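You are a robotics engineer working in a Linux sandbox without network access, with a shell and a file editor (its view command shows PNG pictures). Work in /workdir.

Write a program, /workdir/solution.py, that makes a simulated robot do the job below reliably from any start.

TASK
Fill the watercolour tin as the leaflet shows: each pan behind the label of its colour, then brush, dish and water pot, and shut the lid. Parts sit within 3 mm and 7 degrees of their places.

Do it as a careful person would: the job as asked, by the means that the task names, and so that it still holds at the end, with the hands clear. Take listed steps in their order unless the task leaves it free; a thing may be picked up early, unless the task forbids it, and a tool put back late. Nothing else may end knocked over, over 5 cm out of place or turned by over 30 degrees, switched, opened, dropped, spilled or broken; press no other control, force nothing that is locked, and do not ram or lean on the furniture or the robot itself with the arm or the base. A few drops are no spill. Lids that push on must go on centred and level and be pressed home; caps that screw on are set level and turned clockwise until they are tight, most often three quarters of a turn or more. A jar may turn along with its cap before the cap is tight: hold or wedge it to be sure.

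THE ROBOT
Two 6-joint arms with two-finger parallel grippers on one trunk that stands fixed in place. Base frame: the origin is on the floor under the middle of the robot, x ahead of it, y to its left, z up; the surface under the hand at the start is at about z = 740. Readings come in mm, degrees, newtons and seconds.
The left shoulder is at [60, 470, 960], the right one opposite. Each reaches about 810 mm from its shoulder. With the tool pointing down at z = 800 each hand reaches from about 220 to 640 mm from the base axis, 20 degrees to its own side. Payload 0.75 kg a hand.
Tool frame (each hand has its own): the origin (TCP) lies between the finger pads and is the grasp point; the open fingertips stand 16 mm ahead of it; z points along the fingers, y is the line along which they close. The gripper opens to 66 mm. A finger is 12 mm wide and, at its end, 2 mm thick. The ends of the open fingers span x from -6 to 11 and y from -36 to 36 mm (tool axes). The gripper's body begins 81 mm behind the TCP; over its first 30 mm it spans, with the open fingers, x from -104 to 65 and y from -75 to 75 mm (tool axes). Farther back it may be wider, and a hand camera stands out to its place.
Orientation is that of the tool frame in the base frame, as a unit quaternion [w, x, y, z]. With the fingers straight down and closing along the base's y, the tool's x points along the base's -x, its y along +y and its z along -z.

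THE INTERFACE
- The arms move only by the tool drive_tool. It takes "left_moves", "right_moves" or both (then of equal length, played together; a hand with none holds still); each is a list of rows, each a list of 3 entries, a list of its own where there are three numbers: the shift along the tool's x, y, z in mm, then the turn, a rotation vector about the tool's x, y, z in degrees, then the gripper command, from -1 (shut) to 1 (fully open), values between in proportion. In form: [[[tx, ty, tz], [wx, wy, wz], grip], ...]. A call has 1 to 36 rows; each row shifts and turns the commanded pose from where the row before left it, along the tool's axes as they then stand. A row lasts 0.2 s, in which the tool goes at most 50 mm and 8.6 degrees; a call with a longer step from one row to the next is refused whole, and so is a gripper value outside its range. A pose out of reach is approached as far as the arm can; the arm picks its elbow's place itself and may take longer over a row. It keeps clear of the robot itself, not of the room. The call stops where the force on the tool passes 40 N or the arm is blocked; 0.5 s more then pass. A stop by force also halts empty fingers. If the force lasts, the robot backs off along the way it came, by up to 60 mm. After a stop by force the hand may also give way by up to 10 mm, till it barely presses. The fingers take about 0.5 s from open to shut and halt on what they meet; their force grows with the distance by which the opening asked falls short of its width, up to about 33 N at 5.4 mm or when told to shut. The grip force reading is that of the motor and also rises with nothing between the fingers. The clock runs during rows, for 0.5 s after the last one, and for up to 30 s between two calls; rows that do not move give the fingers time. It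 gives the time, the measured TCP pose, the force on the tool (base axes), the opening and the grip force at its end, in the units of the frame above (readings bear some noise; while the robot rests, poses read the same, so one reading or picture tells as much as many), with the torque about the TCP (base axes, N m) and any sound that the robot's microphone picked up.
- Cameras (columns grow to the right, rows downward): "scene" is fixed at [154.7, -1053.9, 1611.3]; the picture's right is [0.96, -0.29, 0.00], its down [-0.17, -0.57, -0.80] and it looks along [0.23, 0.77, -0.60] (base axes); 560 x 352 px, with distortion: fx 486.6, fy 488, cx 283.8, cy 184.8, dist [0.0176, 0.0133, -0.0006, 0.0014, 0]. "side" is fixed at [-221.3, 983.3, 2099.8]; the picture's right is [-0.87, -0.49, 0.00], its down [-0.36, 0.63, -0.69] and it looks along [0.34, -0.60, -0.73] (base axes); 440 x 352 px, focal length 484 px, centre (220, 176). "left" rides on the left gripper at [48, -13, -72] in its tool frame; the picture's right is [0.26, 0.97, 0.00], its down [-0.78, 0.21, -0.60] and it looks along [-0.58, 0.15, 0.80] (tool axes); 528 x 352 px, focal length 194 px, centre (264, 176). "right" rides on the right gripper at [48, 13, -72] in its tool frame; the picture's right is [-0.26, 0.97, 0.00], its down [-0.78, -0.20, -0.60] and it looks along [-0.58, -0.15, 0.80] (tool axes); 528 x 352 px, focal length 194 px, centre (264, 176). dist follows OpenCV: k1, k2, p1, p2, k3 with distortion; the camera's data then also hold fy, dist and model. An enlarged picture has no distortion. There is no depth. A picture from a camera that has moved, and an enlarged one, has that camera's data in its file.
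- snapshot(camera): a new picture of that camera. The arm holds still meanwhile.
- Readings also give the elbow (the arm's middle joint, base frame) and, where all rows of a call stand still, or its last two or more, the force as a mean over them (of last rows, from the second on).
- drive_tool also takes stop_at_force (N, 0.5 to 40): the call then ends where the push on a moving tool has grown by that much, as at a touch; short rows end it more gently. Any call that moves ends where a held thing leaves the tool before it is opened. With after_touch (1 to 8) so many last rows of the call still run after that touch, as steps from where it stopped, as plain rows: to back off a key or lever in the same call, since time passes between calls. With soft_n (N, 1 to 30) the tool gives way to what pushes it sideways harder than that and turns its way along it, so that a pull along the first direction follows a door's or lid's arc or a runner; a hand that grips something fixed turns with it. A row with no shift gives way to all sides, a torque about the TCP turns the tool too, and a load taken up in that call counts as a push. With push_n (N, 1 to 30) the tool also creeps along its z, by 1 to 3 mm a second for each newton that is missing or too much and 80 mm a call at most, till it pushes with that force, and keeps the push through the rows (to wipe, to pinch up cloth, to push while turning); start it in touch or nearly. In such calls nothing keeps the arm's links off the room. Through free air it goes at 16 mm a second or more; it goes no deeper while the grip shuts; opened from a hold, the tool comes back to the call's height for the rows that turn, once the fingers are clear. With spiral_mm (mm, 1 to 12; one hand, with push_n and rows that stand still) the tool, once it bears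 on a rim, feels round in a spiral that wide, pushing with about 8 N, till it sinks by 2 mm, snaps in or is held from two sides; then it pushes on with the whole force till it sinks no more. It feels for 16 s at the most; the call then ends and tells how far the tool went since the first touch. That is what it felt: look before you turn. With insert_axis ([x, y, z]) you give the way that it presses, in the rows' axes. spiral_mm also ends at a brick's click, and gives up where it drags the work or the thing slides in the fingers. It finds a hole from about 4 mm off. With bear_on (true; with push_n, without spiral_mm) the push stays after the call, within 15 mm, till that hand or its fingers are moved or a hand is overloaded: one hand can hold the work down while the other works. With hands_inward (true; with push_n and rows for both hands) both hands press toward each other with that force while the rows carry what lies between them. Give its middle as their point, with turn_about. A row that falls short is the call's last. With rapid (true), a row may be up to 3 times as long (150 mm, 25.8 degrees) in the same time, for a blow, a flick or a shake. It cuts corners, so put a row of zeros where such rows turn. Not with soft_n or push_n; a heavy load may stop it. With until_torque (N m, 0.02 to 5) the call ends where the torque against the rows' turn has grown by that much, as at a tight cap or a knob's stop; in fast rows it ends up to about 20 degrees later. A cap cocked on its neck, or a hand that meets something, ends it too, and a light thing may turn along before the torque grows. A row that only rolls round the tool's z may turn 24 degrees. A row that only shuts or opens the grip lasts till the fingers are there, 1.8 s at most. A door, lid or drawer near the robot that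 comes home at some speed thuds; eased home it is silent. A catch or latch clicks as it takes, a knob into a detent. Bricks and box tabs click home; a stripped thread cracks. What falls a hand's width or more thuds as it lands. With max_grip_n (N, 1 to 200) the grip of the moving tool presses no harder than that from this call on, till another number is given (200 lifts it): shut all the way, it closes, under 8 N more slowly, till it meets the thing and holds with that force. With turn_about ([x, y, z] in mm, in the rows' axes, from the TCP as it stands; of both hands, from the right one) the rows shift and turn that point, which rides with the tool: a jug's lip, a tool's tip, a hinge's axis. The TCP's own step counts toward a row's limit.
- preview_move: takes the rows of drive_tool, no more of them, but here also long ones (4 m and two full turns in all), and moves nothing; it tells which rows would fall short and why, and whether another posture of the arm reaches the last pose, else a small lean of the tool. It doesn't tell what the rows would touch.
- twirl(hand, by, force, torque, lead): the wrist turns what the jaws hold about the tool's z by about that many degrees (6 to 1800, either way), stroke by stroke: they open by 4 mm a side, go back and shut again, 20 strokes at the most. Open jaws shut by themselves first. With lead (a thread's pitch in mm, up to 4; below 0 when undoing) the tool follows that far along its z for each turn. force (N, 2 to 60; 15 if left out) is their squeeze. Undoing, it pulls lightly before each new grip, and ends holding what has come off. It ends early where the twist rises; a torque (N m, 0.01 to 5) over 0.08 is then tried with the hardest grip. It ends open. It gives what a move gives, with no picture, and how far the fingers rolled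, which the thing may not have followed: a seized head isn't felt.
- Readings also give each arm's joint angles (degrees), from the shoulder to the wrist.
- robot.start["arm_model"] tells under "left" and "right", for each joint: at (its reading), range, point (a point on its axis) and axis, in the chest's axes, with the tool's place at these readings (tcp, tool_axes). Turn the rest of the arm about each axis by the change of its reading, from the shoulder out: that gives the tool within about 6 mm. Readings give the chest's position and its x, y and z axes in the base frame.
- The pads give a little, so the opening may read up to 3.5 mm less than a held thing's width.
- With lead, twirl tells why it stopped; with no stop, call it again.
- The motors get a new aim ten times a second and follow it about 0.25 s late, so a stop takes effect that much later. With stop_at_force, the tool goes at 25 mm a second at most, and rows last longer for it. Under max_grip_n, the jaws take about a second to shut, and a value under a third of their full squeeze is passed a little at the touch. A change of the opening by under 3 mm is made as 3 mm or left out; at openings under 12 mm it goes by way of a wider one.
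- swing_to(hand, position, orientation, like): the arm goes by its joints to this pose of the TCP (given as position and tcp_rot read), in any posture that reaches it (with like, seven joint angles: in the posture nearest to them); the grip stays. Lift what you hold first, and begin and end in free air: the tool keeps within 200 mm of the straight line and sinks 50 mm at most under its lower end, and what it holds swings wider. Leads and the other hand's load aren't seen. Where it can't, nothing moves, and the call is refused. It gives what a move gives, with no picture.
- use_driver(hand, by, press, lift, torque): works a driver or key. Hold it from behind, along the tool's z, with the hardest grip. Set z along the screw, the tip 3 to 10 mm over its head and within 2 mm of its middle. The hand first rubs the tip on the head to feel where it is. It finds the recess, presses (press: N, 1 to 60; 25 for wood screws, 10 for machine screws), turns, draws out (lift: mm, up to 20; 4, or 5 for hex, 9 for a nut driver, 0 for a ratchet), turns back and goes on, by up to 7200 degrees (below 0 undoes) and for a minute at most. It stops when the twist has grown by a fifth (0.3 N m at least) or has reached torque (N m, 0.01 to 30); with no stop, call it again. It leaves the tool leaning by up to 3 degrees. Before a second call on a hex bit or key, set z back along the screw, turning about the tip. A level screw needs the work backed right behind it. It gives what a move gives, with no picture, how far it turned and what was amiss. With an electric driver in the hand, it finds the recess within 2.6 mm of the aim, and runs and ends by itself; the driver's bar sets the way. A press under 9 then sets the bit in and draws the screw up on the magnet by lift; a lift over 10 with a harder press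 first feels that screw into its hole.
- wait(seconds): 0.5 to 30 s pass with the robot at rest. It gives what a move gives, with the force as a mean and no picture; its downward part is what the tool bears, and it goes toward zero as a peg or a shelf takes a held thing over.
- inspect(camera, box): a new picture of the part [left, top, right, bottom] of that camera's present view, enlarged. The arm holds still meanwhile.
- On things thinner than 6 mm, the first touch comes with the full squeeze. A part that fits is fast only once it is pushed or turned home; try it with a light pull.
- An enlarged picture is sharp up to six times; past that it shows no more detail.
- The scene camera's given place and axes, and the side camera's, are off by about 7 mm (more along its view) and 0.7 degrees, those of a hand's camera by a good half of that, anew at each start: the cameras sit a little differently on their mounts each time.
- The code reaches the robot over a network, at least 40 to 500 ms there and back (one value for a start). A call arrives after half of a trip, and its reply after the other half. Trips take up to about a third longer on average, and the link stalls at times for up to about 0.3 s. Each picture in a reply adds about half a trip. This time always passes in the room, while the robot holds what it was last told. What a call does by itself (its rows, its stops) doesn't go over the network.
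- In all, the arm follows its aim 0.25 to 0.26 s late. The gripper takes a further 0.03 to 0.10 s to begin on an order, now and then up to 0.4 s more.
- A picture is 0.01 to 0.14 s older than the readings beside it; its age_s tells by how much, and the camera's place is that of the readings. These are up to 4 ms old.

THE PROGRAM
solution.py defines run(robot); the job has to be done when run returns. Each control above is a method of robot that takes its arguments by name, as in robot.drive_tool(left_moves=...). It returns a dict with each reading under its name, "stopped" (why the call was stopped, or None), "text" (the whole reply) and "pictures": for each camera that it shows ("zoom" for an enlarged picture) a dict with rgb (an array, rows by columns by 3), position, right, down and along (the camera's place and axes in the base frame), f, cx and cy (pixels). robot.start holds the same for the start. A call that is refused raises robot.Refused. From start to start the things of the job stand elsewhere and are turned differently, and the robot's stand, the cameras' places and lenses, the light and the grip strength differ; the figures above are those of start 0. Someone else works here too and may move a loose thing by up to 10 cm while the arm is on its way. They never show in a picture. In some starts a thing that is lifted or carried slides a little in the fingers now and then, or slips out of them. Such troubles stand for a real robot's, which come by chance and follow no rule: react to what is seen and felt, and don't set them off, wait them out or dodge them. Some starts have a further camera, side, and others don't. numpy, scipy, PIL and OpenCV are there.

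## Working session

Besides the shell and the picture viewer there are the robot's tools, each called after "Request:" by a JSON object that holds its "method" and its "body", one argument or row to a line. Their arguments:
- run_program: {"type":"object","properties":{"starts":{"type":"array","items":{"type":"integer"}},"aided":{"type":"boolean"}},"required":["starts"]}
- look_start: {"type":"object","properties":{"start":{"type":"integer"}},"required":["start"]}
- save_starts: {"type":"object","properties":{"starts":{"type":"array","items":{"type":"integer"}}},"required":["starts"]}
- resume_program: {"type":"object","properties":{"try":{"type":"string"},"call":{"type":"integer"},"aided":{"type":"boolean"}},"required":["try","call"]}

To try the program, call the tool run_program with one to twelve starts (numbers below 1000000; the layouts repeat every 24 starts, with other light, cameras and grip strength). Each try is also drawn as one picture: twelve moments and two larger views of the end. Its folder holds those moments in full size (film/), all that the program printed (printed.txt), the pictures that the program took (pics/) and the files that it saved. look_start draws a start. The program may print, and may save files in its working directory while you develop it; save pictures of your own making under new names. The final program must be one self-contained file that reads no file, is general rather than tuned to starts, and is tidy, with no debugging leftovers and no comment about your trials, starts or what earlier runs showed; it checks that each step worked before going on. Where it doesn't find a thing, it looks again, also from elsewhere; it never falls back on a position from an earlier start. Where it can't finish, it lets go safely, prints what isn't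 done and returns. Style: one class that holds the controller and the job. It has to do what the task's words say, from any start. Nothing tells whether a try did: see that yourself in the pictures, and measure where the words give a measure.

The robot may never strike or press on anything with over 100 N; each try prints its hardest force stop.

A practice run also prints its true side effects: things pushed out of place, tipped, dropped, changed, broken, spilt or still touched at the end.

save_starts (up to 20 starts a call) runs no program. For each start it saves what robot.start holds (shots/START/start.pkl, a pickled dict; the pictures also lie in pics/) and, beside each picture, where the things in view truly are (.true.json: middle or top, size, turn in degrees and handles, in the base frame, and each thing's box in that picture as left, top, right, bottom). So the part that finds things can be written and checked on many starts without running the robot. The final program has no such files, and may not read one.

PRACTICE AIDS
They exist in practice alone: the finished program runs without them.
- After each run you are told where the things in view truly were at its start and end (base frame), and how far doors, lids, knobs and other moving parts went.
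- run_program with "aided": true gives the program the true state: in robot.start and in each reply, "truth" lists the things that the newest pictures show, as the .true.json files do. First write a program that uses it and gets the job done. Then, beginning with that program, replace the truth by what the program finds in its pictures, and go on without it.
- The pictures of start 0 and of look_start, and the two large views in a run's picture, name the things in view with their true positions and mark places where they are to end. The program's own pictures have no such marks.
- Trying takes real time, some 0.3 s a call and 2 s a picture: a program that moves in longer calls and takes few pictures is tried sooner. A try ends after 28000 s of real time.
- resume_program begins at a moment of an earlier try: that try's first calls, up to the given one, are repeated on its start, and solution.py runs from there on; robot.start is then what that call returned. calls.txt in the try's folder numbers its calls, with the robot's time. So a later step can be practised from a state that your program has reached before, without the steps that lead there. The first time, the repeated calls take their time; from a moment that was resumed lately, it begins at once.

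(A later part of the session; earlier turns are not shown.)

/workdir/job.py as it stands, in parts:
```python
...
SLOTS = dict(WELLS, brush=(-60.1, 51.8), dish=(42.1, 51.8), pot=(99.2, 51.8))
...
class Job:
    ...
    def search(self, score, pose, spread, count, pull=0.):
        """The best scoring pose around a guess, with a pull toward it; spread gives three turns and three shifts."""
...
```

Request:
{"method": "run_program", "body": {
  "starts": [404,405,406,407,408,409,410,411,412,413,414,415]
}}

```text
start 404: the program ran to its end; ended at 966 s after 578 calls; force stops 0; side effects: none; picture: runs/064_start404/film.png
truly, at the start (base frame, mm): watercolour tin middle [517.0, -57.0, 747.0], turned -69.0 degrees; teal refill pan middle [365.0, 276.0, 756.0], turned -96.0 degrees; red refill pan middle [356.0, 192.0, 756.0], turned -96.0 degrees; white refill pan middle [427.0, 269.0, 756.0], turned -96.0 degrees; yellow refill pan middle [418.0, 186.0, 756.0], turned -96.0 degrees; brown refill pan middle [490.0, 279.0, 756.0], turned 26.0 degrees; pink refill pan middle [484.0, 158.0, 756.0], turned -150.0 degrees; blue refill pan middle [550.0, 256.0, 756.0], turned -96.0 degrees; orange refill pan middle [559.0, 167.0, 756.0], turned 150.0 degrees; green refill pan middle [450.0, -274.0, 756.0], turned -100.0 degrees; purple refill pan middle [436.0, -357.0, 756.0], turned -100.0 degrees; travel brush middle [628.0, -342.0, 760.0], turned -9.0 degrees; small blue dish middle [537.0, -289.0, 756.0], turned -100.0 degrees; little water pot middle [523.0, -372.0, 758.0], turned -100.0 degrees; brush board middle [535.0, -331.0, 749.0], turned -100.0 degrees; pan board middle [453.0, 224.0, 744.0], turned -96.0 degrees
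truly, at the end (base frame, mm): watercolour tin middle [479.0, -61.0, 747.0], turned -69.0 degrees; teal refill pan middle [460.0, -14.0, 751.0], turned -69.0 degrees; red refill pan middle [436.0, -77.0, 751.0], turned -69.0 degrees; white refill pan middle [514.0, -156.0, 751.0], turned 111.0 degrees; yellow refill pan middle [400.0, 18.0, 751.0], turned -69.0 degrees; brown refill pan middle [496.0, -108.0, 751.0], turned -69.0 degrees; pink refill pan middle [454.0, -124.0, 751.0], turned 111.0 degrees; blue refill pan middle [442.0, 34.0, 751.0], turned -69.0 degrees; orange refill pan middle [418.0, -30.0, 751.0], turned 111.0 degrees; green refill pan middle [478.0, -61.0, 751.0], turned -69.0 degrees; purple refill pan middle [472.0, -171.0, 751.0], turned 111.0 degrees; travel brush middle [506.0, 13.0, 753.0], turned 21.0 degrees; small blue dish middle [543.0, -81.0, 751.0], turned -69.0 degrees; little water pot middle [564.0, -134.0, 753.0], turned -78.0 degrees; folded yellow t-shirt middle [481.0, 511.0, 792.0], turned -90.0 degrees; folded yellow t-shirt middle [487.0, 505.0, 771.0], turned -89.0 degrees
truly, parts that move: watercolour tin lid turns from 0 (shut) to 135 (open) degrees: 135 at the start, -0 to 135 on the way, -0 at the end
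Done.

start 405: the program ran to its end; ended at 1143 s after 712 calls; force stops 0; side effects: none; picture: runs/064_start405/film.png
truly, at the start (base frame, mm): watercolour tin middle [535.0, -1.0, 747.0], turned -86.0 degrees; teal refill pan middle [373.0, 278.0, 756.0], turned 24.0 degrees; red refill pan middle [399.0, 206.0, 756.0], turned -81.0 degrees; white refill pan middle [447.0, 298.0, 756.0], turned -81.0 degrees; yellow refill pan middle [460.0, 216.0, 756.0], turned -81.0 degrees; brown refill pan middle [508.0, 308.0, 756.0], turned -81.0 degrees; pink refill pan middle [521.0, 225.0, 756.0], turned -81.0 degrees; blue refill pan middle [569.0, 318.0, 756.0], turned -81.0 degrees; orange refill pan middle [582.0, 235.0, 756.0], turned -81.0 degrees; green refill pan middle [388.0, -216.0, 756.0], turned -97.0 degrees; purple refill pan middle [365.0, -315.0, 756.0], turned 28.0 degrees; travel brush middle [568.0, -276.0, 760.0], turned -6.0 degrees; small blue dish middle [476.0, -227.0, 756.0], turned -97.0 degrees; little water pot middle [474.0, -317.0, 758.0], turned -57.0 degrees; brush board middle [475.0, -269.0, 749.0], turned -97.0 degrees; pan board middle [484.0, 262.0, 744.0], turned -81.0 degrees
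truly, at the end (base frame, mm): watercolour tin middle [453.0, 48.0, 747.0], turned -89.0 degrees; teal refill pan middle [451.0, 99.0, 751.0], turned -89.0 degrees; red refill pan middle [407.0, 47.0, 751.0], turned -89.0 degrees; white refill pan middle [454.0, -53.0, 751.0], turned -89.0 degrees; yellow refill pan middle [405.0, 149.0, 751.0], turned -89.0 degrees; brown refill pan middle [454.0, -3.0, 751.0], turned -89.0 degrees; pink refill pan middle [409.0, -4.0, 751.0], turned -89.0 degrees; blue refill pan middle [449.0, 150.0, 751.0], turned -89.0 degrees; orange refill pan middle [406.0, 97.0, 751.0], turned -89.0 degrees; green refill pan middle [452.0, 48.0, 751.0], turned -89.0 degrees; purple refill pan middle [409.0, -54.0, 751.0], turned 91.0 degrees; travel brush middle [504.0, 110.0, 753.0], turned 2.0 degrees; small blue dish middle [507.0, 7.0, 751.0], turned -89.0 degrees; little water pot middle [508.0, -49.0, 753.0], turned -85.0 degrees; folded yellow t-shirt middle [481.0, 561.0, 792.0], turned -90.0 degrees; folded yellow t-shirt middle [487.0, 555.0, 771.0], turned -89.0 degrees
truly, parts that move: watercolour tin lid turns from 0 (shut) to 135 (open) degrees: 135 at the start, -0 to 135 on the way, -0 at the end
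teal: it is not where it was
Done.

start 406: the program ran to its end; ended at 822 s after 540 calls; force stops 0; side effects: none; picture: runs/064_start406/film.png
truly, at the start (base frame, mm): watercolour tin middle [480.0, 30.0, 747.0], turned -86.0 degrees; teal refill pan middle [414.0, 375.0, 756.0], turned -100.0 degrees; red refill pan middle [399.0, 293.0, 756.0], turned -100.0 degrees; white refill pan middle [485.0, 368.0, 756.0], turned 162.0 degrees; yellow refill pan middle [460.0, 282.0, 756.0], turned -100.0 degrees; brown refill pan middle [536.0, 353.0, 756.0], turned -100.0 degrees; pink refill pan middle [521.0, 271.0, 756.0], turned -100.0 degrees; blue refill pan middle [597.0, 342.0, 756.0], turned -100.0 degrees; orange refill pan middle [582.0, 260.0, 756.0], turned -100.0 degrees; green refill pan middle [407.0, -172.0, 756.0], turned -89.0 degrees; purple refill pan middle [406.0, -242.0, 756.0], turned 165.0 degrees; travel brush middle [593.0, -206.0, 760.0], turned 2.0 degrees; small blue dish middle [495.0, -171.0, 756.0], turned -89.0 degrees; little water pot middle [488.0, -228.0, 758.0], turned -151.0 degrees; brush board middle [500.0, -213.0, 749.0], turned -89.0 degrees; watercolour tin lid middle [626.0, 40.0, 802.0], turned to 135.0 degrees (shut 0.0, open 135.0)
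truly, at the end (base frame, mm): watercolour tin middle [445.0, 32.0, 747.0], turned -86.0 degrees; teal refill pan middle [440.0, 82.0, 751.0], turned -86.0 degrees; red refill pan middle [398.0, 29.0, 751.0], turned -86.0 degrees; white refill pan middle [450.0, -69.0, 751.0], turned 94.0 degrees; yellow refill pan middle [392.0, 130.0, 751.0], turned -86.0 degrees; brown refill pan middle [447.0, -18.0, 751.0], turned -86.0 degrees; pink refill pan middle [402.0, -22.0, 751.0], turned -86.0 degrees; blue refill pan middle [437.0, 133.0, 751.0], turned -86.0 degrees; orange refill pan middle [395.0, 79.0, 751.0], turned -86.0 degrees; green refill pan middle [444.0, 33.0, 751.0], turned -86.0 degrees; purple refill pan middle [405.0, -72.0, 751.0], turned -86.0 degrees; travel brush middle [492.0, 95.0, 753.0], turned 4.0 degrees; small blue dish middle [500.0, -6.0, 751.0], turned -86.0 degrees; little water pot middle [504.0, -62.0, 753.0], turned -177.0 degrees; folded yellow t-shirt middle [481.0, 611.0, 792.0], turned -90.0 degrees; folded yellow t-shirt middle [487.0, 605.0, 771.0], turned -89.0 degrees
truly, parts that move: watercolour tin lid turns from 0 (shut) to 135 (open) degrees: 135 at the start, -0 to 135 on the way, -0 at the end
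orange: it is not where it was
Done.

start 407: the program ran to its end; ended at 813 s after 553 calls; force stops 2, the hardest at 40 N; side effects: none; picture: runs/064_start407/film.png
truly, at the start (base frame, mm): watercolour tin middle [378.0, -113.0, 747.0], turned -86.0 degrees; teal refill pan middle [333.0, 186.0, 756.0], turned -62.0 degrees; red refill pan middle [355.0, 122.0, 756.0], turned -78.0 degrees; white refill pan middle [403.0, 204.0, 756.0], turned -73.0 degrees; yellow refill pan middle [416.0, 135.0, 756.0], turned -78.0 degrees; brown refill pan middle [459.0, 230.0, 756.0], turned -78.0 degrees; pink refill pan middle [477.0, 148.0, 756.0], turned -78.0 degrees; blue refill pan middle [520.0, 243.0, 756.0], turned -78.0 degrees; orange refill pan middle [528.0, 140.0, 756.0], turned -104.0 degrees; green refill pan middle [289.0, -322.0, 756.0], turned -98.0 degrees; purple refill pan middle [278.0, -405.0, 756.0], turned -98.0 degrees; travel brush middle [469.0, -383.0, 760.0], turned -7.0 degrees; small blue dish middle [376.0, -334.0, 756.0], turned -98.0 degrees; little water pot middle [365.0, -417.0, 758.0], turned -98.0 degrees; pan board middle [438.0, 182.0, 744.0], turned -78.0 degrees; watercolour tin lid middle [523.0, -102.0, 802.0], turned to 135.0 degrees (shut 0.0, open 135.0)
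truly, at the end (base frame, mm): watercolour tin middle [382.0, -112.0, 747.0], turned -86.0 degrees; teal refill pan middle [377.0, -62.0, 751.0], turned -86.0 degrees; red refill pan middle [336.0, -117.0, 751.0], turned -86.0 degrees; white refill pan middle [388.0, -214.0, 751.0], turned -86.0 degrees; yellow refill pan middle [327.0, -15.0, 751.0], turned -86.0 degrees; brown refill pan middle [384.0, -164.0, 751.0], turned -86.0 degrees; pink refill pan middle [340.0, -166.0, 751.0], turned -86.0 degrees; blue refill pan middle [372.0, -12.0, 751.0], turned -86.0 degrees; orange refill pan middle [332.0, -66.0, 751.0], turned -86.0 degrees; green refill pan middle [380.0, -113.0, 751.0], turned -86.0 degrees; purple refill pan middle [344.0, -217.0, 751.0], turned -86.0 degrees; travel brush middle [429.0, -49.0, 753.0], turned 4.0 degrees; small blue dish middle [437.0, -150.0, 751.0], turned 94.0 degrees; little water pot middle [441.0, -207.0, 753.0], turned -93.0 degrees; folded yellow t-shirt middle [381.0, 461.0, 792.0], turned -90.0 degrees; folded yellow t-shirt middle [387.0, 455.0, 771.0], turned -89.0 degrees
truly, parts that move: watercolour tin lid turns from 0 (shut) to 135 (open) degrees: 135 at the start, -0 to 135 on the way, -0 at the end
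lid: the right arm was stopped: stopped in row 1 (right hand): the force on the tool passed its limit at 40 N (the readings are from after the stop); the commanded pose is now the measured one
lid: the right arm was stopped: stopped in row 1 (right hand): the force on the tool passed its limit at 40 N (the readings are from after the stop); the commanded pose is now the measured one
Done.

start 408: the program ran to its end; ended at 1101 s after 596 calls; force stops 0; side effects: none; picture: runs/064_start408/film.png
truly, at the start (base frame, mm): watercolour tin middle [475.0, 2.0, 747.0], turned -72.0 degrees; teal refill pan middle [318.0, 314.0, 756.0], turned -94.0 degrees; red refill pan middle [312.0, 230.0, 756.0], turned -94.0 degrees; white refill pan middle [379.0, 310.0, 756.0], turned -94.0 degrees; yellow refill pan middle [374.0, 226.0, 756.0], turned -94.0 degrees; brown refill pan middle [441.0, 306.0, 756.0], turned -94.0 degrees; pink refill pan middle [436.0, 222.0, 756.0], turned -94.0 degrees; blue refill pan middle [521.0, 308.0, 756.0], turned -160.0 degrees; orange refill pan middle [498.0, 218.0, 756.0], turned -94.0 degrees; green refill pan middle [334.0, -222.0, 756.0], turned -96.0 degrees; purple refill pan middle [320.0, -294.0, 756.0], turned -7.0 degrees; travel brush middle [515.0, -279.0, 760.0], turned -5.0 degrees; small blue dish middle [421.0, -231.0, 756.0], turned -96.0 degrees; little water pot middle [413.0, -299.0, 758.0], turned 73.0 degrees; brush board middle [422.0, -274.0, 749.0], turned -96.0 degrees; pan board middle [408.0, 266.0, 744.0], turned -94.0 degrees
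truly, at the end (base frame, mm): watercolour tin middle [479.0, 2.0, 747.0], turned -71.0 degrees; teal refill pan middle [462.0, 49.0, 751.0], turned -71.0 degrees; red refill pan middle [435.0, -13.0, 751.0], turned -71.0 degrees; white refill pan middle [510.0, -94.0, 751.0], turned -71.0 degrees; yellow refill pan middle [403.0, 83.0, 751.0], turned -71.0 degrees; brown refill pan middle [494.0, -46.0, 751.0], turned -71.0 degrees; pink refill pan middle [451.0, -60.0, 751.0], turned -71.0 degrees; blue refill pan middle [445.0, 98.0, 751.0], turned 109.0 degrees; orange refill pan middle [418.0, 35.0, 751.0], turned -71.0 degrees; green refill pan middle [477.0, 2.0, 751.0], turned -71.0 degrees; purple refill pan middle [467.0, -109.0, 751.0], turned -71.0 degrees; travel brush middle [509.0, 76.0, 753.0], turned 19.0 degrees; small blue dish middle [542.0, -20.0, 751.0], turned -71.0 degrees; little water pot middle [560.0, -74.0, 753.0], turned 93.0 degrees; folded yellow t-shirt middle [431.0, 561.0, 792.0], turned -90.0 degrees; folded yellow t-shirt middle [437.0, 555.0, 771.0], turned -89.0 degrees
truly, parts that move: watercolour tin lid turns from 0 (shut) to 135 (open) degrees: 135 at the start, -0 to 135 on the way, -0 at the end
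Done.

start 409: the program ran to its end; ended at 849 s after 524 calls; force stops 0; side effects: none; picture: runs/064_start409/film.png
truly, at the start (base frame, mm): watercolour tin middle [413.0, -16.0, 747.0], turned -86.0 degrees; teal refill pan middle [290.0, 318.0, 756.0], turned -88.0 degrees; red refill pan middle [282.0, 216.0, 756.0], turned -62.0 degrees; white refill pan middle [352.0, 320.0, 756.0], turned -88.0 degrees; yellow refill pan middle [355.0, 236.0, 756.0], turned -88.0 degrees; brown refill pan middle [414.0, 322.0, 756.0], turned -88.0 degrees; pink refill pan middle [417.0, 238.0, 756.0], turned -88.0 degrees; blue refill pan middle [476.0, 324.0, 756.0], turned -88.0 degrees; orange refill pan middle [479.0, 240.0, 756.0], turned -88.0 degrees; green refill pan middle [305.0, -217.0, 756.0], turned -92.0 degrees; purple refill pan middle [304.0, -314.0, 756.0], turned 69.0 degrees; travel brush middle [490.0, -260.0, 760.0], turned -1.0 degrees; small blue dish middle [393.0, -220.0, 756.0], turned -92.0 degrees; little water pot middle [397.0, -318.0, 758.0], turned 117.0 degrees; pan board middle [385.0, 279.0, 744.0], turned -88.0 degrees; watercolour tin lid middle [559.0, -6.0, 802.0], turned to 135.0 degrees (shut 0.0, open 135.0)
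truly, at the end (base frame, mm): watercolour tin middle [415.0, -17.0, 747.0], turned -86.0 degrees; teal refill pan middle [409.0, 34.0, 751.0], turned -86.0 degrees; red refill pan middle [368.0, -20.0, 751.0], turned -86.0 degrees; white refill pan middle [421.0, -118.0, 751.0], turned -86.0 degrees; yellow refill pan middle [361.0, 81.0, 751.0], turned -86.0 degrees; brown refill pan middle [418.0, -67.0, 751.0], turned -86.0 degrees; pink refill pan middle [373.0, -72.0, 751.0], turned -86.0 degrees; blue refill pan middle [406.0, 84.0, 751.0], turned -86.0 degrees; orange refill pan middle [365.0, 30.0, 751.0], turned -86.0 degrees; green refill pan middle [413.0, -17.0, 751.0], turned -86.0 degrees; purple refill pan middle [377.0, -122.0, 751.0], turned 94.0 degrees; travel brush middle [462.0, 48.0, 753.0], turned 4.0 degrees; small blue dish middle [470.0, -54.0, 751.0], turned -86.0 degrees; little water pot middle [475.0, -111.0, 753.0], turned 91.0 degrees; folded yellow t-shirt middle [381.0, 561.0, 792.0], turned -90.0 degrees; folded yellow t-shirt middle [387.0, 555.0, 771.0], turned -89.0 degrees
truly, parts that move: watercolour tin lid turns from 0 (shut) to 135 (open) degrees: 135 at the start, -0 to 135 on the way, -0 at the end
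Done.

start 410: the program ran to its end; ended at 799 s after 573 calls; force stops 0; side effects: none; picture: runs/064_start410/film.png
truly, at the start (base frame, mm): watercolour tin middle [435.0, 37.0, 747.0], turned -86.0 degrees; teal refill pan middle [351.0, 364.0, 756.0], turned -89.0 degrees; red refill pan middle [352.0, 280.0, 756.0], turned -89.0 degrees; white refill pan middle [413.0, 365.0, 756.0], turned -89.0 degrees; yellow refill pan middle [414.0, 281.0, 756.0], turned -89.0 degrees; brown refill pan middle [475.0, 366.0, 756.0], turned -89.0 degrees; pink refill pan middle [476.0, 282.0, 756.0], turned -89.0 degrees; blue refill pan middle [537.0, 367.0, 756.0], turned -89.0 degrees; orange refill pan middle [538.0, 283.0, 756.0], turned -89.0 degrees; green refill pan middle [308.0, -180.0, 756.0], turned 43.0 degrees; purple refill pan middle [328.0, -274.0, 756.0], turned -70.0 degrees; travel brush middle [497.0, -202.0, 760.0], turned 11.0 degrees; small blue dish middle [409.0, -167.0, 756.0], turned -86.0 degrees; little water pot middle [409.0, -265.0, 758.0], turned -80.0 degrees; brush board middle [407.0, -223.0, 749.0], turned -80.0 degrees; pan board middle [444.0, 323.0, 744.0], turned -89.0 degrees
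truly, at the end (base frame, mm): watercolour tin middle [435.0, 38.0, 747.0], turned -86.0 degrees; teal refill pan middle [431.0, 88.0, 751.0], turned -86.0 degrees; red refill pan middle [389.0, 35.0, 751.0], turned -86.0 degrees; white refill pan middle [440.0, -63.0, 751.0], turned -86.0 degrees; yellow refill pan middle [382.0, 136.0, 751.0], turned -86.0 degrees; brown refill pan middle [437.0, -13.0, 751.0], turned -86.0 degrees; pink refill pan middle [392.0, -16.0, 751.0], turned -86.0 degrees; blue refill pan middle [427.0, 139.0, 751.0], turned -86.0 degrees; orange refill pan middle [386.0, 86.0, 751.0], turned -86.0 degrees; green refill pan middle [434.0, 38.0, 751.0], turned 94.0 degrees; purple refill pan middle [395.0, -66.0, 751.0], turned -86.0 degrees; travel brush middle [483.0, 102.0, 753.0], turned 4.0 degrees; small blue dish middle [490.0, 0.0, 751.0], turned -86.0 degrees; little water pot middle [493.0, -57.0, 753.0], turned -110.0 degrees; folded yellow t-shirt middle [431.0, 611.0, 792.0], turned -90.0 degrees; folded yellow t-shirt middle [437.0, 605.0, 771.0], turned -89.0 degrees
truly, parts that move: watercolour tin lid turns from 0 (shut) to 135 (open) degrees: 135 at the start, -0 to 135 on the way, -0 at the end
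Done.

start 411: the program ran to its end; ended at 847 s after 539 calls; force stops 0; side effects: none; picture: runs/064_start411/film.png
truly, at the start (base frame, mm): watercolour tin middle [425.0, -3.0, 747.0], turned -100.0 degrees; teal refill pan middle [393.0, 298.0, 756.0], turned -87.0 degrees; red refill pan middle [398.0, 214.0, 756.0], turned -87.0 degrees; white refill pan middle [446.0, 299.0, 756.0], turned 98.0 degrees; yellow refill pan middle [460.0, 218.0, 756.0], turned -87.0 degrees; brown refill pan middle [517.0, 305.0, 756.0], turned -87.0 degrees; pink refill pan middle [522.0, 221.0, 756.0], turned -87.0 degrees; blue refill pan middle [579.0, 309.0, 756.0], turned -87.0 degrees; orange refill pan middle [580.0, 242.0, 756.0], turned 10.0 degrees; green refill pan middle [373.0, -216.0, 756.0], turned -93.0 degrees; purple refill pan middle [369.0, -300.0, 756.0], turned -93.0 degrees; travel brush middle [557.0, -262.0, 760.0], turned -2.0 degrees; small blue dish middle [471.0, -208.0, 756.0], turned 155.0 degrees; little water pot middle [457.0, -304.0, 758.0], turned -93.0 degrees; pan board middle [488.0, 262.0, 744.0], turned -87.0 degrees; watercolour tin lid middle [569.0, -29.0, 802.0], turned to 135.0 degrees (shut 0.0, open 135.0)
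truly, at the end (base frame, mm): watercolour tin middle [427.0, -3.0, 747.0], turned -100.0 degrees; teal refill pan middle [435.0, 47.0, 751.0], turned -100.0 degrees; red refill pan middle [381.0, 6.0, 751.0], turned -100.0 degrees; white refill pan middle [407.0, -102.0, 751.0], turned 79.0 degrees; yellow refill pan middle [400.0, 105.0, 751.0], turned -100.0 degrees; brown refill pan middle [417.0, -52.0, 751.0], turned -100.0 degrees; pink refill pan middle [373.0, -45.0, 751.0], turned -101.0 degrees; blue refill pan middle [444.0, 97.0, 751.0], turned -100.0 degrees; orange refill pan middle [391.0, 55.0, 751.0], turned 80.0 degrees; green refill pan middle [426.0, -2.0, 751.0], turned -100.0 degrees; purple refill pan middle [364.0, -94.0, 751.0], turned -100.0 degrees; travel brush middle [489.0, 47.0, 753.0], turned -10.0 degrees; small blue dish middle [470.0, -53.0, 751.0], turned 80.0 degrees; little water pot middle [460.0, -109.0, 753.0], turned -132.0 degrees; folded yellow t-shirt middle [431.0, 561.0, 792.0], turned -90.0 degrees; folded yellow t-shirt middle [437.0, 555.0, 771.0], turned -89.0 degrees
truly, parts that move: watercolour tin lid turns from 0 (shut) to 135 (open) degrees: 135 at the start, -0 to 135 on the way, -0 at the end
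Done.

start 412: the program ran to its end; ended at 856 s after 573 calls; force stops 0; side effects: none; picture: runs/064_start412/film.png
truly, at the start (base frame, mm): watercolour tin middle [435.0, -159.0, 747.0], turned -88.0 degrees; teal refill pan middle [317.0, 168.0, 756.0], turned -55.0 degrees; red refill pan middle [312.0, 84.0, 756.0], turned -103.0 degrees; white refill pan middle [392.0, 152.0, 756.0], turned -103.0 degrees; yellow refill pan middle [373.0, 70.0, 756.0], turned -103.0 degrees; brown refill pan middle [452.0, 137.0, 756.0], turned -103.0 degrees; pink refill pan middle [433.0, 56.0, 756.0], turned -103.0 degrees; blue refill pan middle [527.0, 131.0, 756.0], turned -53.0 degrees; orange refill pan middle [493.0, 42.0, 756.0], turned -103.0 degrees; green refill pan middle [391.0, -366.0, 756.0], turned -93.0 degrees; purple refill pan middle [386.0, -449.0, 756.0], turned -93.0 degrees; travel brush middle [574.0, -412.0, 760.0], turned -2.0 degrees; small blue dish middle [479.0, -370.0, 756.0], turned -93.0 degrees; little water pot middle [461.0, -438.0, 758.0], turned -100.0 degrees; brush board middle [481.0, -412.0, 749.0], turned -93.0 degrees; pan board middle [412.0, 104.0, 744.0], turned -103.0 degrees
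truly, at the end (base frame, mm): watercolour tin middle [436.0, -158.0, 747.0], turned -88.0 degrees; teal refill pan middle [433.0, -107.0, 751.0], turned -88.0 degrees; red refill pan middle [390.0, -160.0, 751.0], turned -88.0 degrees; white refill pan middle [439.0, -260.0, 751.0], turned -88.0 degrees; yellow refill pan middle [386.0, -58.0, 751.0], turned -88.0 degrees; brown refill pan middle [437.0, -208.0, 751.0], turned -88.0 degrees; pink refill pan middle [392.0, -210.0, 751.0], turned -87.0 degrees; blue refill pan middle [431.0, -57.0, 751.0], turned -88.0 degrees; orange refill pan middle [387.0, -109.0, 751.0], turned -88.0 degrees; green refill pan middle [435.0, -158.0, 751.0], turned -88.0 degrees; purple refill pan middle [394.0, -262.0, 751.0], turned -88.0 degrees; travel brush middle [486.0, -97.0, 753.0], turned 3.0 degrees; small blue dish middle [491.0, -197.0, 751.0], turned 92.0 degrees; little water pot middle [493.0, -254.0, 753.0], turned -98.0 degrees; folded yellow t-shirt middle [431.0, 411.0, 792.0], turned -90.0 degrees; folded yellow t-shirt middle [437.0, 405.0, 771.0], turned -89.0 degrees
truly, parts that move: watercolour tin lid turns from 0 (shut) to 135 (open) degrees: 135 at the start, -0 to 135 on the way, -0 at the end
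Done.

start 413: the program ran to its end; ended at 832 s after 554 calls; force stops 0; side effects: none; picture: runs/064_start413/film.png
truly, at the start (base frame, mm): watercolour tin middle [496.0, -10.0, 747.0], turned -85.0 degrees; teal refill pan middle [314.0, 281.0, 756.0], turned -77.0 degrees; red refill pan middle [334.0, 199.0, 756.0], turned -77.0 degrees; white refill pan middle [365.0, 312.0, 756.0], turned 3.0 degrees; yellow refill pan middle [394.0, 214.0, 756.0], turned -77.0 degrees; brown refill pan middle [435.0, 310.0, 756.0], turned -77.0 degrees; pink refill pan middle [454.0, 228.0, 756.0], turned -77.0 degrees; blue refill pan middle [495.0, 324.0, 756.0], turned -77.0 degrees; orange refill pan middle [515.0, 243.0, 756.0], turned -77.0 degrees; green refill pan middle [354.0, -222.0, 756.0], turned -176.0 degrees; purple refill pan middle [371.0, -321.0, 756.0], turned -90.0 degrees; travel brush middle [557.0, -273.0, 760.0], turned 1.0 degrees; small blue dish middle [458.0, -237.0, 756.0], turned -90.0 degrees; little water pot middle [459.0, -321.0, 758.0], turned -90.0 degrees; pan board middle [415.0, 262.0, 744.0], turned -77.0 degrees; brush board middle [464.0, -279.0, 749.0], turned -90.0 degrees
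truly, at the end (base frame, mm): watercolour tin middle [498.0, -11.0, 747.0], turned -85.0 degrees; teal refill pan middle [492.0, 40.0, 751.0], turned -85.0 degrees; red refill pan middle [452.0, -15.0, 751.0], turned -85.0 degrees; white refill pan middle [506.0, -111.0, 751.0], turned -85.0 degrees; yellow refill pan middle [442.0, 86.0, 751.0], turned -85.0 degrees; brown refill pan middle [501.0, -61.0, 751.0], turned -85.0 degrees; pink refill pan middle [456.0, -65.0, 751.0], turned -85.0 degrees; blue refill pan middle [487.0, 90.0, 751.0], turned -85.0 degrees; orange refill pan middle [447.0, 35.0, 751.0], turned -85.0 degrees; green refill pan middle [496.0, -10.0, 751.0], turned -85.0 degrees; purple refill pan middle [461.0, -116.0, 751.0], turned -85.0 degrees; travel brush middle [543.0, 54.0, 753.0], turned 5.0 degrees; small blue dish middle [554.0, -47.0, 751.0], turned -85.0 degrees; little water pot middle [559.0, -104.0, 753.0], turned -114.0 degrees; folded yellow t-shirt middle [431.0, 561.0, 792.0], turned -90.0 degrees; folded yellow t-shirt middle [437.0, 555.0, 771.0], turned -89.0 degrees
truly, parts that move: watercolour tin lid turns from 0 (shut) to 135 (open) degrees: 135 at the start, -0 to 135 on the way, -0 at the end
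Done.

start 414: the program ran to its end; ended at 885 s after 576 calls; force stops 0; side effects: none; picture: runs/064_start414/film.png
truly, at the start (base frame, mm): watercolour tin middle [485.0, 0.0, 747.0], turned -105.0 degrees; teal refill pan middle [318.0, 314.0, 756.0], turned -90.0 degrees; red refill pan middle [318.0, 230.0, 756.0], turned -90.0 degrees; white refill pan middle [380.0, 314.0, 756.0], turned -90.0 degrees; yellow refill pan middle [380.0, 230.0, 756.0], turned -90.0 degrees; brown refill pan middle [442.0, 314.0, 756.0], turned -90.0 degrees; pink refill pan middle [442.0, 230.0, 756.0], turned -90.0 degrees; blue refill pan middle [504.0, 314.0, 756.0], turned -90.0 degrees; orange refill pan middle [500.0, 214.0, 756.0], turned 132.0 degrees; green refill pan middle [351.0, -229.0, 756.0], turned -87.0 degrees; purple refill pan middle [356.0, -312.0, 756.0], turned -87.0 degrees; travel brush middle [538.0, -254.0, 760.0], turned 5.0 degrees; small blue dish middle [456.0, -240.0, 756.0], turned 157.0 degrees; little water pot middle [444.0, -307.0, 758.0], turned -87.0 degrees; pan board middle [411.0, 272.0, 744.0], turned -90.0 degrees; brush board middle [446.0, -265.0, 749.0], turned -87.0 degrees
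truly, at the end (base frame, mm): watercolour tin middle [488.0, 0.0, 747.0], turned -106.0 degrees; teal refill pan middle [501.0, 49.0, 751.0], turned -106.0 degrees; red refill pan middle [444.0, 12.0, 751.0], turned -105.0 degrees; white refill pan middle [460.0, -97.0, 751.0], turned -106.0 degrees; yellow refill pan middle [471.0, 110.0, 751.0], turned -105.0 degrees; brown refill pan middle [473.0, -48.0, 751.0], turned -106.0 degrees; pink refill pan middle [430.0, -36.0, 751.0], turned -106.0 degrees; blue refill pan middle [514.0, 98.0, 751.0], turned -105.0 degrees; orange refill pan middle [457.0, 61.0, 751.0], turned 74.0 degrees; green refill pan middle [487.0, 0.0, 751.0], turned -105.0 degrees; purple refill pan middle [416.0, -85.0, 751.0], turned -106.0 degrees; travel brush middle [554.0, 43.0, 753.0], turned -16.0 degrees; small blue dish middle [527.0, -54.0, 751.0], turned -106.0 degrees; little water pot middle [512.0, -109.0, 753.0], turned -131.0 degrees; folded yellow t-shirt middle [431.0, 561.0, 792.0], turned -90.0 degrees; folded yellow t-shirt middle [437.0, 555.0, 771.0], turned -89.0 degrees
truly, parts that move: watercolour tin lid turns from 0 (shut) to 135 (open) degrees: 135 at the start, -0 to 135 on the way, -0 at the end
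Done.

start 415: the program ran to its end; ended at 892 s after 569 calls; force stops 0; side effects: none; picture: runs/064_start415/film.png
truly, at the start (base frame, mm): watercolour tin middle [480.0, -5.0, 747.0], turned -95.0 degrees; teal refill pan middle [432.0, 316.0, 756.0], turned -97.0 degrees; red refill pan middle [422.0, 233.0, 756.0], turned -97.0 degrees; white refill pan middle [493.0, 309.0, 756.0], turned -97.0 degrees; yellow refill pan middle [484.0, 226.0, 756.0], turned -97.0 degrees; brown refill pan middle [555.0, 302.0, 756.0], turned -97.0 degrees; pink refill pan middle [545.0, 218.0, 756.0], turned -97.0 degrees; blue refill pan middle [621.0, 277.0, 756.0], turned -59.0 degrees; orange refill pan middle [607.0, 211.0, 756.0], turned -97.0 degrees; green refill pan middle [457.0, -209.0, 756.0], turned 41.0 degrees; purple refill pan middle [451.0, -322.0, 756.0], turned 175.0 degrees; travel brush middle [627.0, -272.0, 760.0], turned -3.0 degrees; small blue dish middle [532.0, -228.0, 756.0], turned -94.0 degrees; little water pot middle [526.0, -312.0, 758.0], turned -94.0 degrees; brush board middle [534.0, -271.0, 749.0], turned -94.0 degrees; pan board middle [519.0, 264.0, 744.0], turned -97.0 degrees
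truly, at the end (base frame, mm): watercolour tin middle [485.0, -5.0, 747.0], turned -95.0 degrees; teal refill pan middle [488.0, 46.0, 751.0], turned -95.0 degrees; red refill pan middle [439.0, -2.0, 751.0], turned -95.0 degrees; white refill pan middle [475.0, -106.0, 751.0], turned -95.0 degrees; yellow refill pan middle [448.0, 99.0, 751.0], turned -95.0 degrees; brown refill pan middle [479.0, -55.0, 751.0], turned -95.0 degrees; pink refill pan middle [434.0, -51.0, 751.0], turned -95.0 degrees; blue refill pan middle [492.0, 96.0, 751.0], turned -95.0 degrees; orange refill pan middle [443.0, 49.0, 751.0], turned -95.0 degrees; green refill pan middle [484.0, -5.0, 751.0], turned 85.0 degrees; purple refill pan middle [430.0, -102.0, 751.0], turned -95.0 degrees; travel brush middle [542.0, 51.0, 753.0], turned -5.0 degrees; small blue dish middle [532.0, -51.0, 751.0], turned -95.0 degrees; little water pot middle [528.0, -108.0, 753.0], turned -129.0 degrees; folded yellow t-shirt middle [481.0, 561.0, 792.0], turned -90.0 degrees; folded yellow t-shirt middle [487.0, 555.0, 771.0], turned -89.0 degrees
truly, parts that move: watercolour tin lid turns from 0 (shut) to 135 (open) degrees: 135 at the start, -0 to 135 on the way, -0 at the end
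Done.
```

```bash
cd /workdir; ls runs/064_start407 runs/064_start407/film; cat runs/064_start407/printed.txt | cut -c1-300; cat > ends.py <<'E'
import sys,numpy as np
from job import SLOTS
names='teal red white yellow brown pink blue orange green purple brush dish pot'.split()
for l in open(sys.argv[1]):
    if not l.strip(): continue
    s,*rest=l.split(';'); tin,*P=[np.array(r.split(),float) for r in rest]
    best=None
    for yaw in tin[2]+np.linspace(-.5,.5,11):
        a=np.radians(yaw); R=np.array([[np.cos(a),np.sin(a)],[-np.sin(a),np.cos(a)]])
        d=np.array([R@(p[:2]-tin[:2])-SLOTS[n] for n,p in zip(names,P)])
        if best is None or (d**2).sum()<(best**2).sum(): best=d
    r=np.linalg.norm(best,axis=1); z=[p[2]-(753 if n in('brush','pot') else 751) for n,p in zip(names,P)]
    dy=[abs((p[3]-tin[2]+45)%90-45) for n,p in zip(names[:-1],P)]
    print(s,'max off %.1f (%s)'%(r.max(),names[r.argmax()]),'dz',max(map(abs,z)),'dyaw',max(dy))
E
cat > /tmp/e064.txt <<'E'
404;479 -61 -69;460 -14 751 -69;436 -77 751 -69;514 -156 751 111;400 18 751 -69;496 -108 751 -69;454 -124 751 111;442 34 751 -69;418 -30 751 111;478 -61 751 -69;472 -171 751 111;506 13 753 21;543 -81 751 -69;564 -134 753 -78
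405;453 48 -89;451 99 751 -89;407 47 751 -89;454 -53 751 -89;405 149 751 -89;454 -3 751 -89;409 -4 751 -89;449 150 751 -89;406 97 751 -89;452 48 751 -89;409 -54 751 91;504 110 753 2;507 7 751 -89;508 -49 753 -85
406;445 32 -86;440 82 751 -86;398 29 751 -86;450 -69 751 94;392 130 751 -86;447 -18 751 -86;402 -22 751 -86;437 133 751 -86;395 79 751 -86;444 33 751 -86;405 -72 751 -86;492 95 753 4;500 -6 751 -86;504 -62 753 -177
407;382 -112 -86;377 -62 751 -86;336 -117 751 -86;388 -214 751 -86;327 -15 751 -86;384 -164 751 -86;340 -166 751 -86;372 -12 751 -86;332 -66 751 -86;380 -113 751 -86;344 -217 751 -86;429 -49 753 4;437 -150 751 94;441 -207 753 -93
408;479 2 -71;462 49 751 -71;435 -13 751 -71;510 -94 751 -71;403 83 751 -71;494 -46 751 -71;451 -60 751 -71;445 98 751 109;418 35 751 -71;477 2 751 -71;467 -109 751 -71;509 76 753 19;542 -20 751 -71;560 -74 753 93
409;415 -17 -86;409 34 751 -86;368 -20 751 -86;421 -118 751 -86;361 81 751 -86;418 -67 751 -86;373 -72 751 -86;406 84 751 -86;365 30 751 -86;413 -17 751 -86;377 -122 751 94;462 48 753 4;470 -54 751 -86;475 -111 753 91
410;435 38 -86;431 88 751 -86;389 35 751 -86;440 -63 751 -86;382 136 751 -86;437 -13 751 -86;392 -16 751 -86;427 139 751 -86;386 86 751 -86;434 38 751 94;395 -66 751 -86;483 102 753 4;490 0 751 -86;493 -57 753 -110
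411;427 -3 -100;435 47 751 -100;381 6 751 -100;407 -102 751 79;400 105 751 -100;417 -52 751 -100;373 -45 751 -101;444 97 751 -100;391 55 751 80;426 -2 751 -100;364 -94 751 -100;489 47 753 -10;470 -53 751 80;460 -109 753 -132
412;436 -158 -88;433 -107 751 -88;390 -160 751 -88;439 -260 751 -88;386 -58 751 -88;437 -208 751 -88;392 -210 751 -87;431 -57 751 -88;387 -109 751 -88;435 -158 751 -88;394 -262 751 -88;486 -97 753 3;491 -197 751 92;493 -254 753 -98
413;498 -11 -85;492 40 751 -85;452 -15 751 -85;506 -111 751 -85;442 86 751 -85;501 -61 751 -85;456 -65 751 -85;487 90 751 -85;447 35 751 -85;496 -10 751 -85;461 -116 751 -85;543 54 753 5;554 -47 751 -85;559 -104 753 -114
414;488 0 -106;501 49 751 -106;444 12 751 -105;460 -97 751 -106;471 110 751 -105;473 -48 751 -106;430 -36 751 -106;514 98 751 -105;457 61 751 74;487 0 751 -105;416 -85 751 -106;554 43 753 -16;527 -54 751 -106;512 -109 753 -131
415;485 -5 -95;488 46 751 -95;439 -2 751 -95;475 -106 751 -95;448 99 751 -95;479 -55 751 -95;434 -51 751 -95;492 96 751 -95;443 49 751 -95;484 -5 751 85;430 -102 751 -95;542 51 753 -5;532 -51 751 -95;528 -108 753 -129
E
python3 ends.py /tmp/e064.txt; tail -45 runs/064_start407/calls.txt | cut -c1-260
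```

```text
runs/064_start407:
calls.txt
film
film.png
pics
printed.txt
solution.py

runs/064_start407/film:
00_0s.png
01_25s.png
02_76s.png
03_108s.png
04_154s.png
05_193s.png
06_270s.png
07_338s.png
08_464s.png
09_577s.png
10_754s.png
11_813s.png
lid: the right arm was stopped: stopped in row 1 (right hand): the force on the tool passed its limit at 40 N (the readings are from after the stop); the commanded pose is now the measured one
lid: the right arm was stopped: stopped in row 1 (right hand): the force on the tool passed its limit at 40 N (the readings are from after the stop); the commanded pose is now the measured one
Done.
404 max off 1.8 (purple) dz 0.0 dyaw 0.0
405 max off 1.5 (yellow) dz 0.0 dyaw 1.0
406 max off 1.6 (pot) dz 0.0 dyaw 0.0
407 max off 1.5 (red) dz 0.0 dyaw 0.0
408 max off 1.3 (pink) dz 0.0 dyaw 0.0
409 max off 1.2 (brown) dz 0.0 dyaw 0.0
410 max off 1.3 (teal) dz 0.0 dyaw 0.0
411 max off 1.6 (purple) dz 0.0 dyaw 1.0
412 max off 1.7 (dish) dz 0.0 dyaw 1.0
413 max off 1.5 (white) dz 0.0 dyaw 0.0
414 max off 1.2 (white) dz 0.0 dyaw 1.0
415 max off 1.7 (yellow) dz 0.0 dyaw 0.0
509 742.0 s drive_tool
510 744.1 s drive_tool
511 751.9 s drive_tool
512 752.7 s drive_tool
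513 753.9 s drive_tool
514 754.9 s drive_tool
515 755.6 s drive_tool
516 756.4 s drive_tool
517 757.2 s drive_tool
518 757.9 s drive_tool
519 759.1 s drive_tool
520 759.9 s swing_to
521 764.2 s drive_tool
522 767.2 s drive_tool
523 767.3 s snapshot
524 770.7 s drive_tool
525 772.9 s drive_tool
526 774.5 s drive_tool
527 775.8 s drive_tool
528 776.7 s drive_tool
529 777.5 s drive_tool
530 778.5 s drive_tool
531 779.2 s drive_tool
532 780.0 s drive_tool
533 780.8 s drive_tool
534 781.9 s drive_tool
535 782.6 s swing_to
536 787.0 s drive_tool
537 790.0 s drive_tool
538 790.1 s snapshot
539 793.5 s drive_tool
540 795.7 s drive_tool
541 797.2 s drive_tool
542 798.6 s drive_tool
543 799.4 s drive_tool
544 800.3 s drive_tool
545 801.2 s drive_tool
546 802.1 s drive_tool
547 803.1 s drive_tool
548 803.9 s drive_tool
549 804.6 s drive_tool
550 806.8 s drive_tool
551 809.8 s drive_tool
552 809.9 s snapshot
553 813.5 s drive_tool
```

View /workdir/runs/064_start407/film.png

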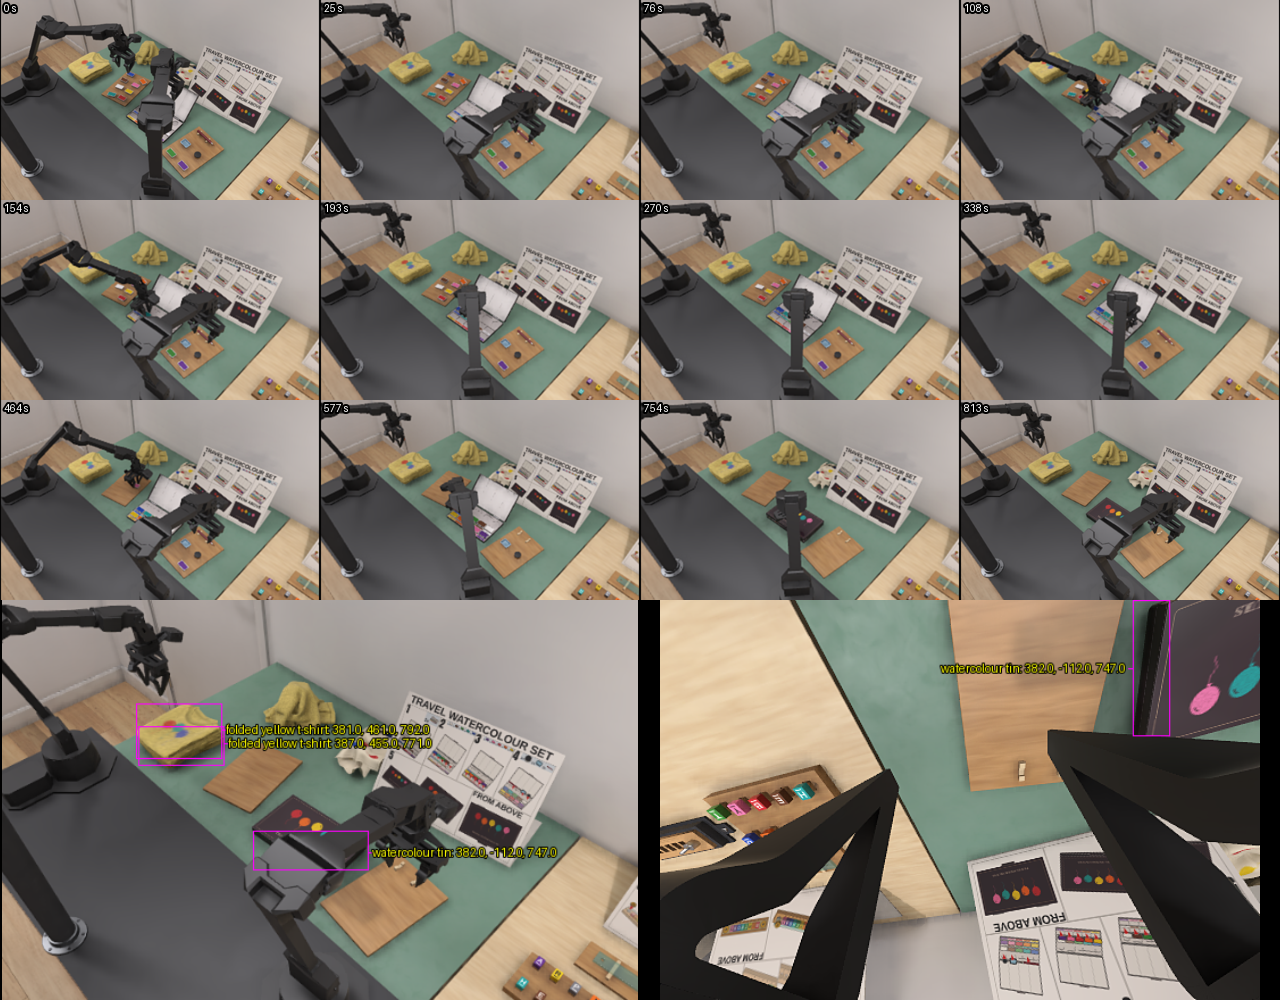

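```bash
cd /workdir; for d in runs/063_* runs/058_*; do [ -f $d/trace.txt ] && { echo -n "$(basename $d) $(grep SURVEY $d/trace.txt | tail -1 | sed 's/.*TRUE//' | cut -c1-16): "; grep 'ease press_lid' $d/trace.txt | python3 -c "
import sys,re
o=[]
for l in sys.stdin:
    m=re.search(r'z([\d.]+) \[(.*?)\] \[(.*?)\] ?(.*)',l); e=[float(x) for x in m[2].split()]; f=[float(x) for x in m[3].split(',')]
    o.append('%.0f|%.0f,%.0f%s'%(e[2],f[2],(f[0]**2+f[1]**2)**.5,'*' if m[4].strip() else ''))
print(' '.join(o))"; }; done; grep -h 'ease press_lid' runs/063_start20/trace.txt | cut -c1-250; grep -h -i -o 'click.*' runs/063_*/trace.txt | sort | uniq -c | head
```

```text
063_start20  [479.0, -62.0, : -1|2,15 -1|2,14 2|2,5 4|4,7 7|7,13 10|9,14 13|10,0
063_start21  [493.0, 9.0, 74: -1|2,12 1|3,6 1|7,2* 4|8,2 6|10,3 10|11,3 12|14,6
063_start270  [488.0, 1.0, 74: 1|2,9 1|2,13 1|4,2* 4|3,12 7|9,3 10|16,2 13|12,1
063_start274  [510.0, -10.0, : 0|1,11 1|2,9 3|2,4 4|4,8 7|7,13 10|8,1 13|11,4
063_start280  [455.0, 3.0, 74: -0|1,12 -3|3,8* 0|4,12 3|12,3 6|10,9 9|16,2 12|13,13
063_start44  [477.0, -69.0, : 1|2,16 -1|2,2* 1|4,3 5|5,14 8|9,3 11|10,1 14|11,1 2|2,2 2|3,3 3|3,3 2|7,2 5|13,2 8|15,4 11|21,9
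063_start45  [501.0, -3.0, 7: -2|2,11 -1|2,12 1|3,5 4|7,2 7|9,10 10|13,12 13|14,6
063_start46  [446.0, 34.0, 7: 1|2,8 0|2,9 1|4,3 4|6,7 6|13,7 10|15,3 13|14,5
063_start47  [381.0, -116.0,: -0|2,6 1|4,1 0|3,1 3|10,3 5|15,6 8|20,9 11|22,11
063_start68  [480.0, -60.0, : -2|2,13 -1|3,14 2|6,4 5|7,3 8|8,8 11|10,7 14|12,15 2|3,1 -1|2,3 1|3,1 2|6,1 5|12,1 8|13,5 11|16,1
063_start69  [498.0, -6.0, 7: 0|2,12 2|3,6 1|5,13* 4|8,3 7|12,5 10|10,14 13|12,4
063_start70  [445.0, 34.0, 7: -2|2,10 1|2,4 0|2,4 3|12,2 6|11,6 9|14,7 12|17,6
058_start233  [461.0, -65.0, : 1|2,6 0|2,7 1|2,5* 3|5,10 6|12,3 9|16,2 12|18,5
058_start234  [451.0, 54.0, 7: -0|2,8 -1|0,11 1|3,1 2|4,9 6|11,2 9|12,10 12|18,7
058_start240  [478.0, 3.0, 74: -2|1,16 1|-3,7 -2|3,13* 1|5,2 4|10,5 7|10,8 10|12,10 13|16,7
058_start245  [501.0, -9.0, 7: -0|2,11 0|2,11 2|2,2 4|7,3 7|6,10 10|9,10 13|12,7
058_start246  [488.0, 2.0, 74: -0|1,12 2|1,8 1|3,11* 4|5,8 6|13,5 10|10,14 13|13,7
058_start247  [481.0, -5.0, 7: -1|3,9 0|2,7 1|2,2 4|5,14 7|8,3 10|13,2 13|15,7
058_start248  [446.0, -153.0,: 2|3,2 1|2,5 1|3,4 4|8,3 6|15,4 9|18,7 12|19,10
058_start250  [511.0, -10.0, : 0|2,11 -1|2,11 1|3,11 4|5,12 7|8,12 10|11,1 13|12,9
058_start252  [462.0, 57.0, 7: -0|2,13 1|2,11 2|3,10 5|6,3 8|10,2 11|9,7 -0|2,5 -0|3,1 1|2,2 1|5,3 4|6,11 7|9,7 10|13,12 13|17,3
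058_start253  [469.0, -97.0, : -2|2,9 -2|3,8 0|4,6 3|6,10 6|13,3 9|11,4 12|18,10
058_start254  [482.0, -8.0, 7: -1|2,14 0|2,10 0|4,13 3|9,2 6|11,1 9|12,5 12|14,1
058_start256  [493.0, 7.0, 74: -1|1,13 -3|3,12* -0|-3,3 3|9,7 6|9,11 9|11,2 12|13,12
[590 v177 882s]   ease press_lid z776.3 [ 0.2  1.9 -1.4] [-7.4, 12.6, 1.9] 
[591 v177 883s]   ease press_lid z773.3 [ 0.5  1.1 -1.2] [-8.7, 11.6, 2.4] 
[592 v177 884s]   ease press_lid z770.3 [ 1.2 -0.1  2.3] [-2.9, 3.6, 2.4] 
[593 v177 885s]   ease press_lid z767.3 [ 1.4 -0.4  4.4] [-3.8, 5.9, 4.4] 
[594 v177 886s]   ease press_lid z764.3 [ 1.8 -0.9  7.4] [-6.5, 11.1, 7.1] 
[595 v177 886s]   ease press_lid z761.3 [ 2.5 -2.2 10.4] [-7.5, 11.7, 8.9] 
[596 v177 887s]   ease press_lid z758.3 [ 3.2 -3.7 13.3] [0.1, -0.2, 9.8] 
```

```bash
cd /workdir; cat dev/stub.py; cp dev/stub.py solution.py
```

```text
import sys; sys.path.insert(0,'/workdir')
from devbase import *
def run(robot): main(robot)
```

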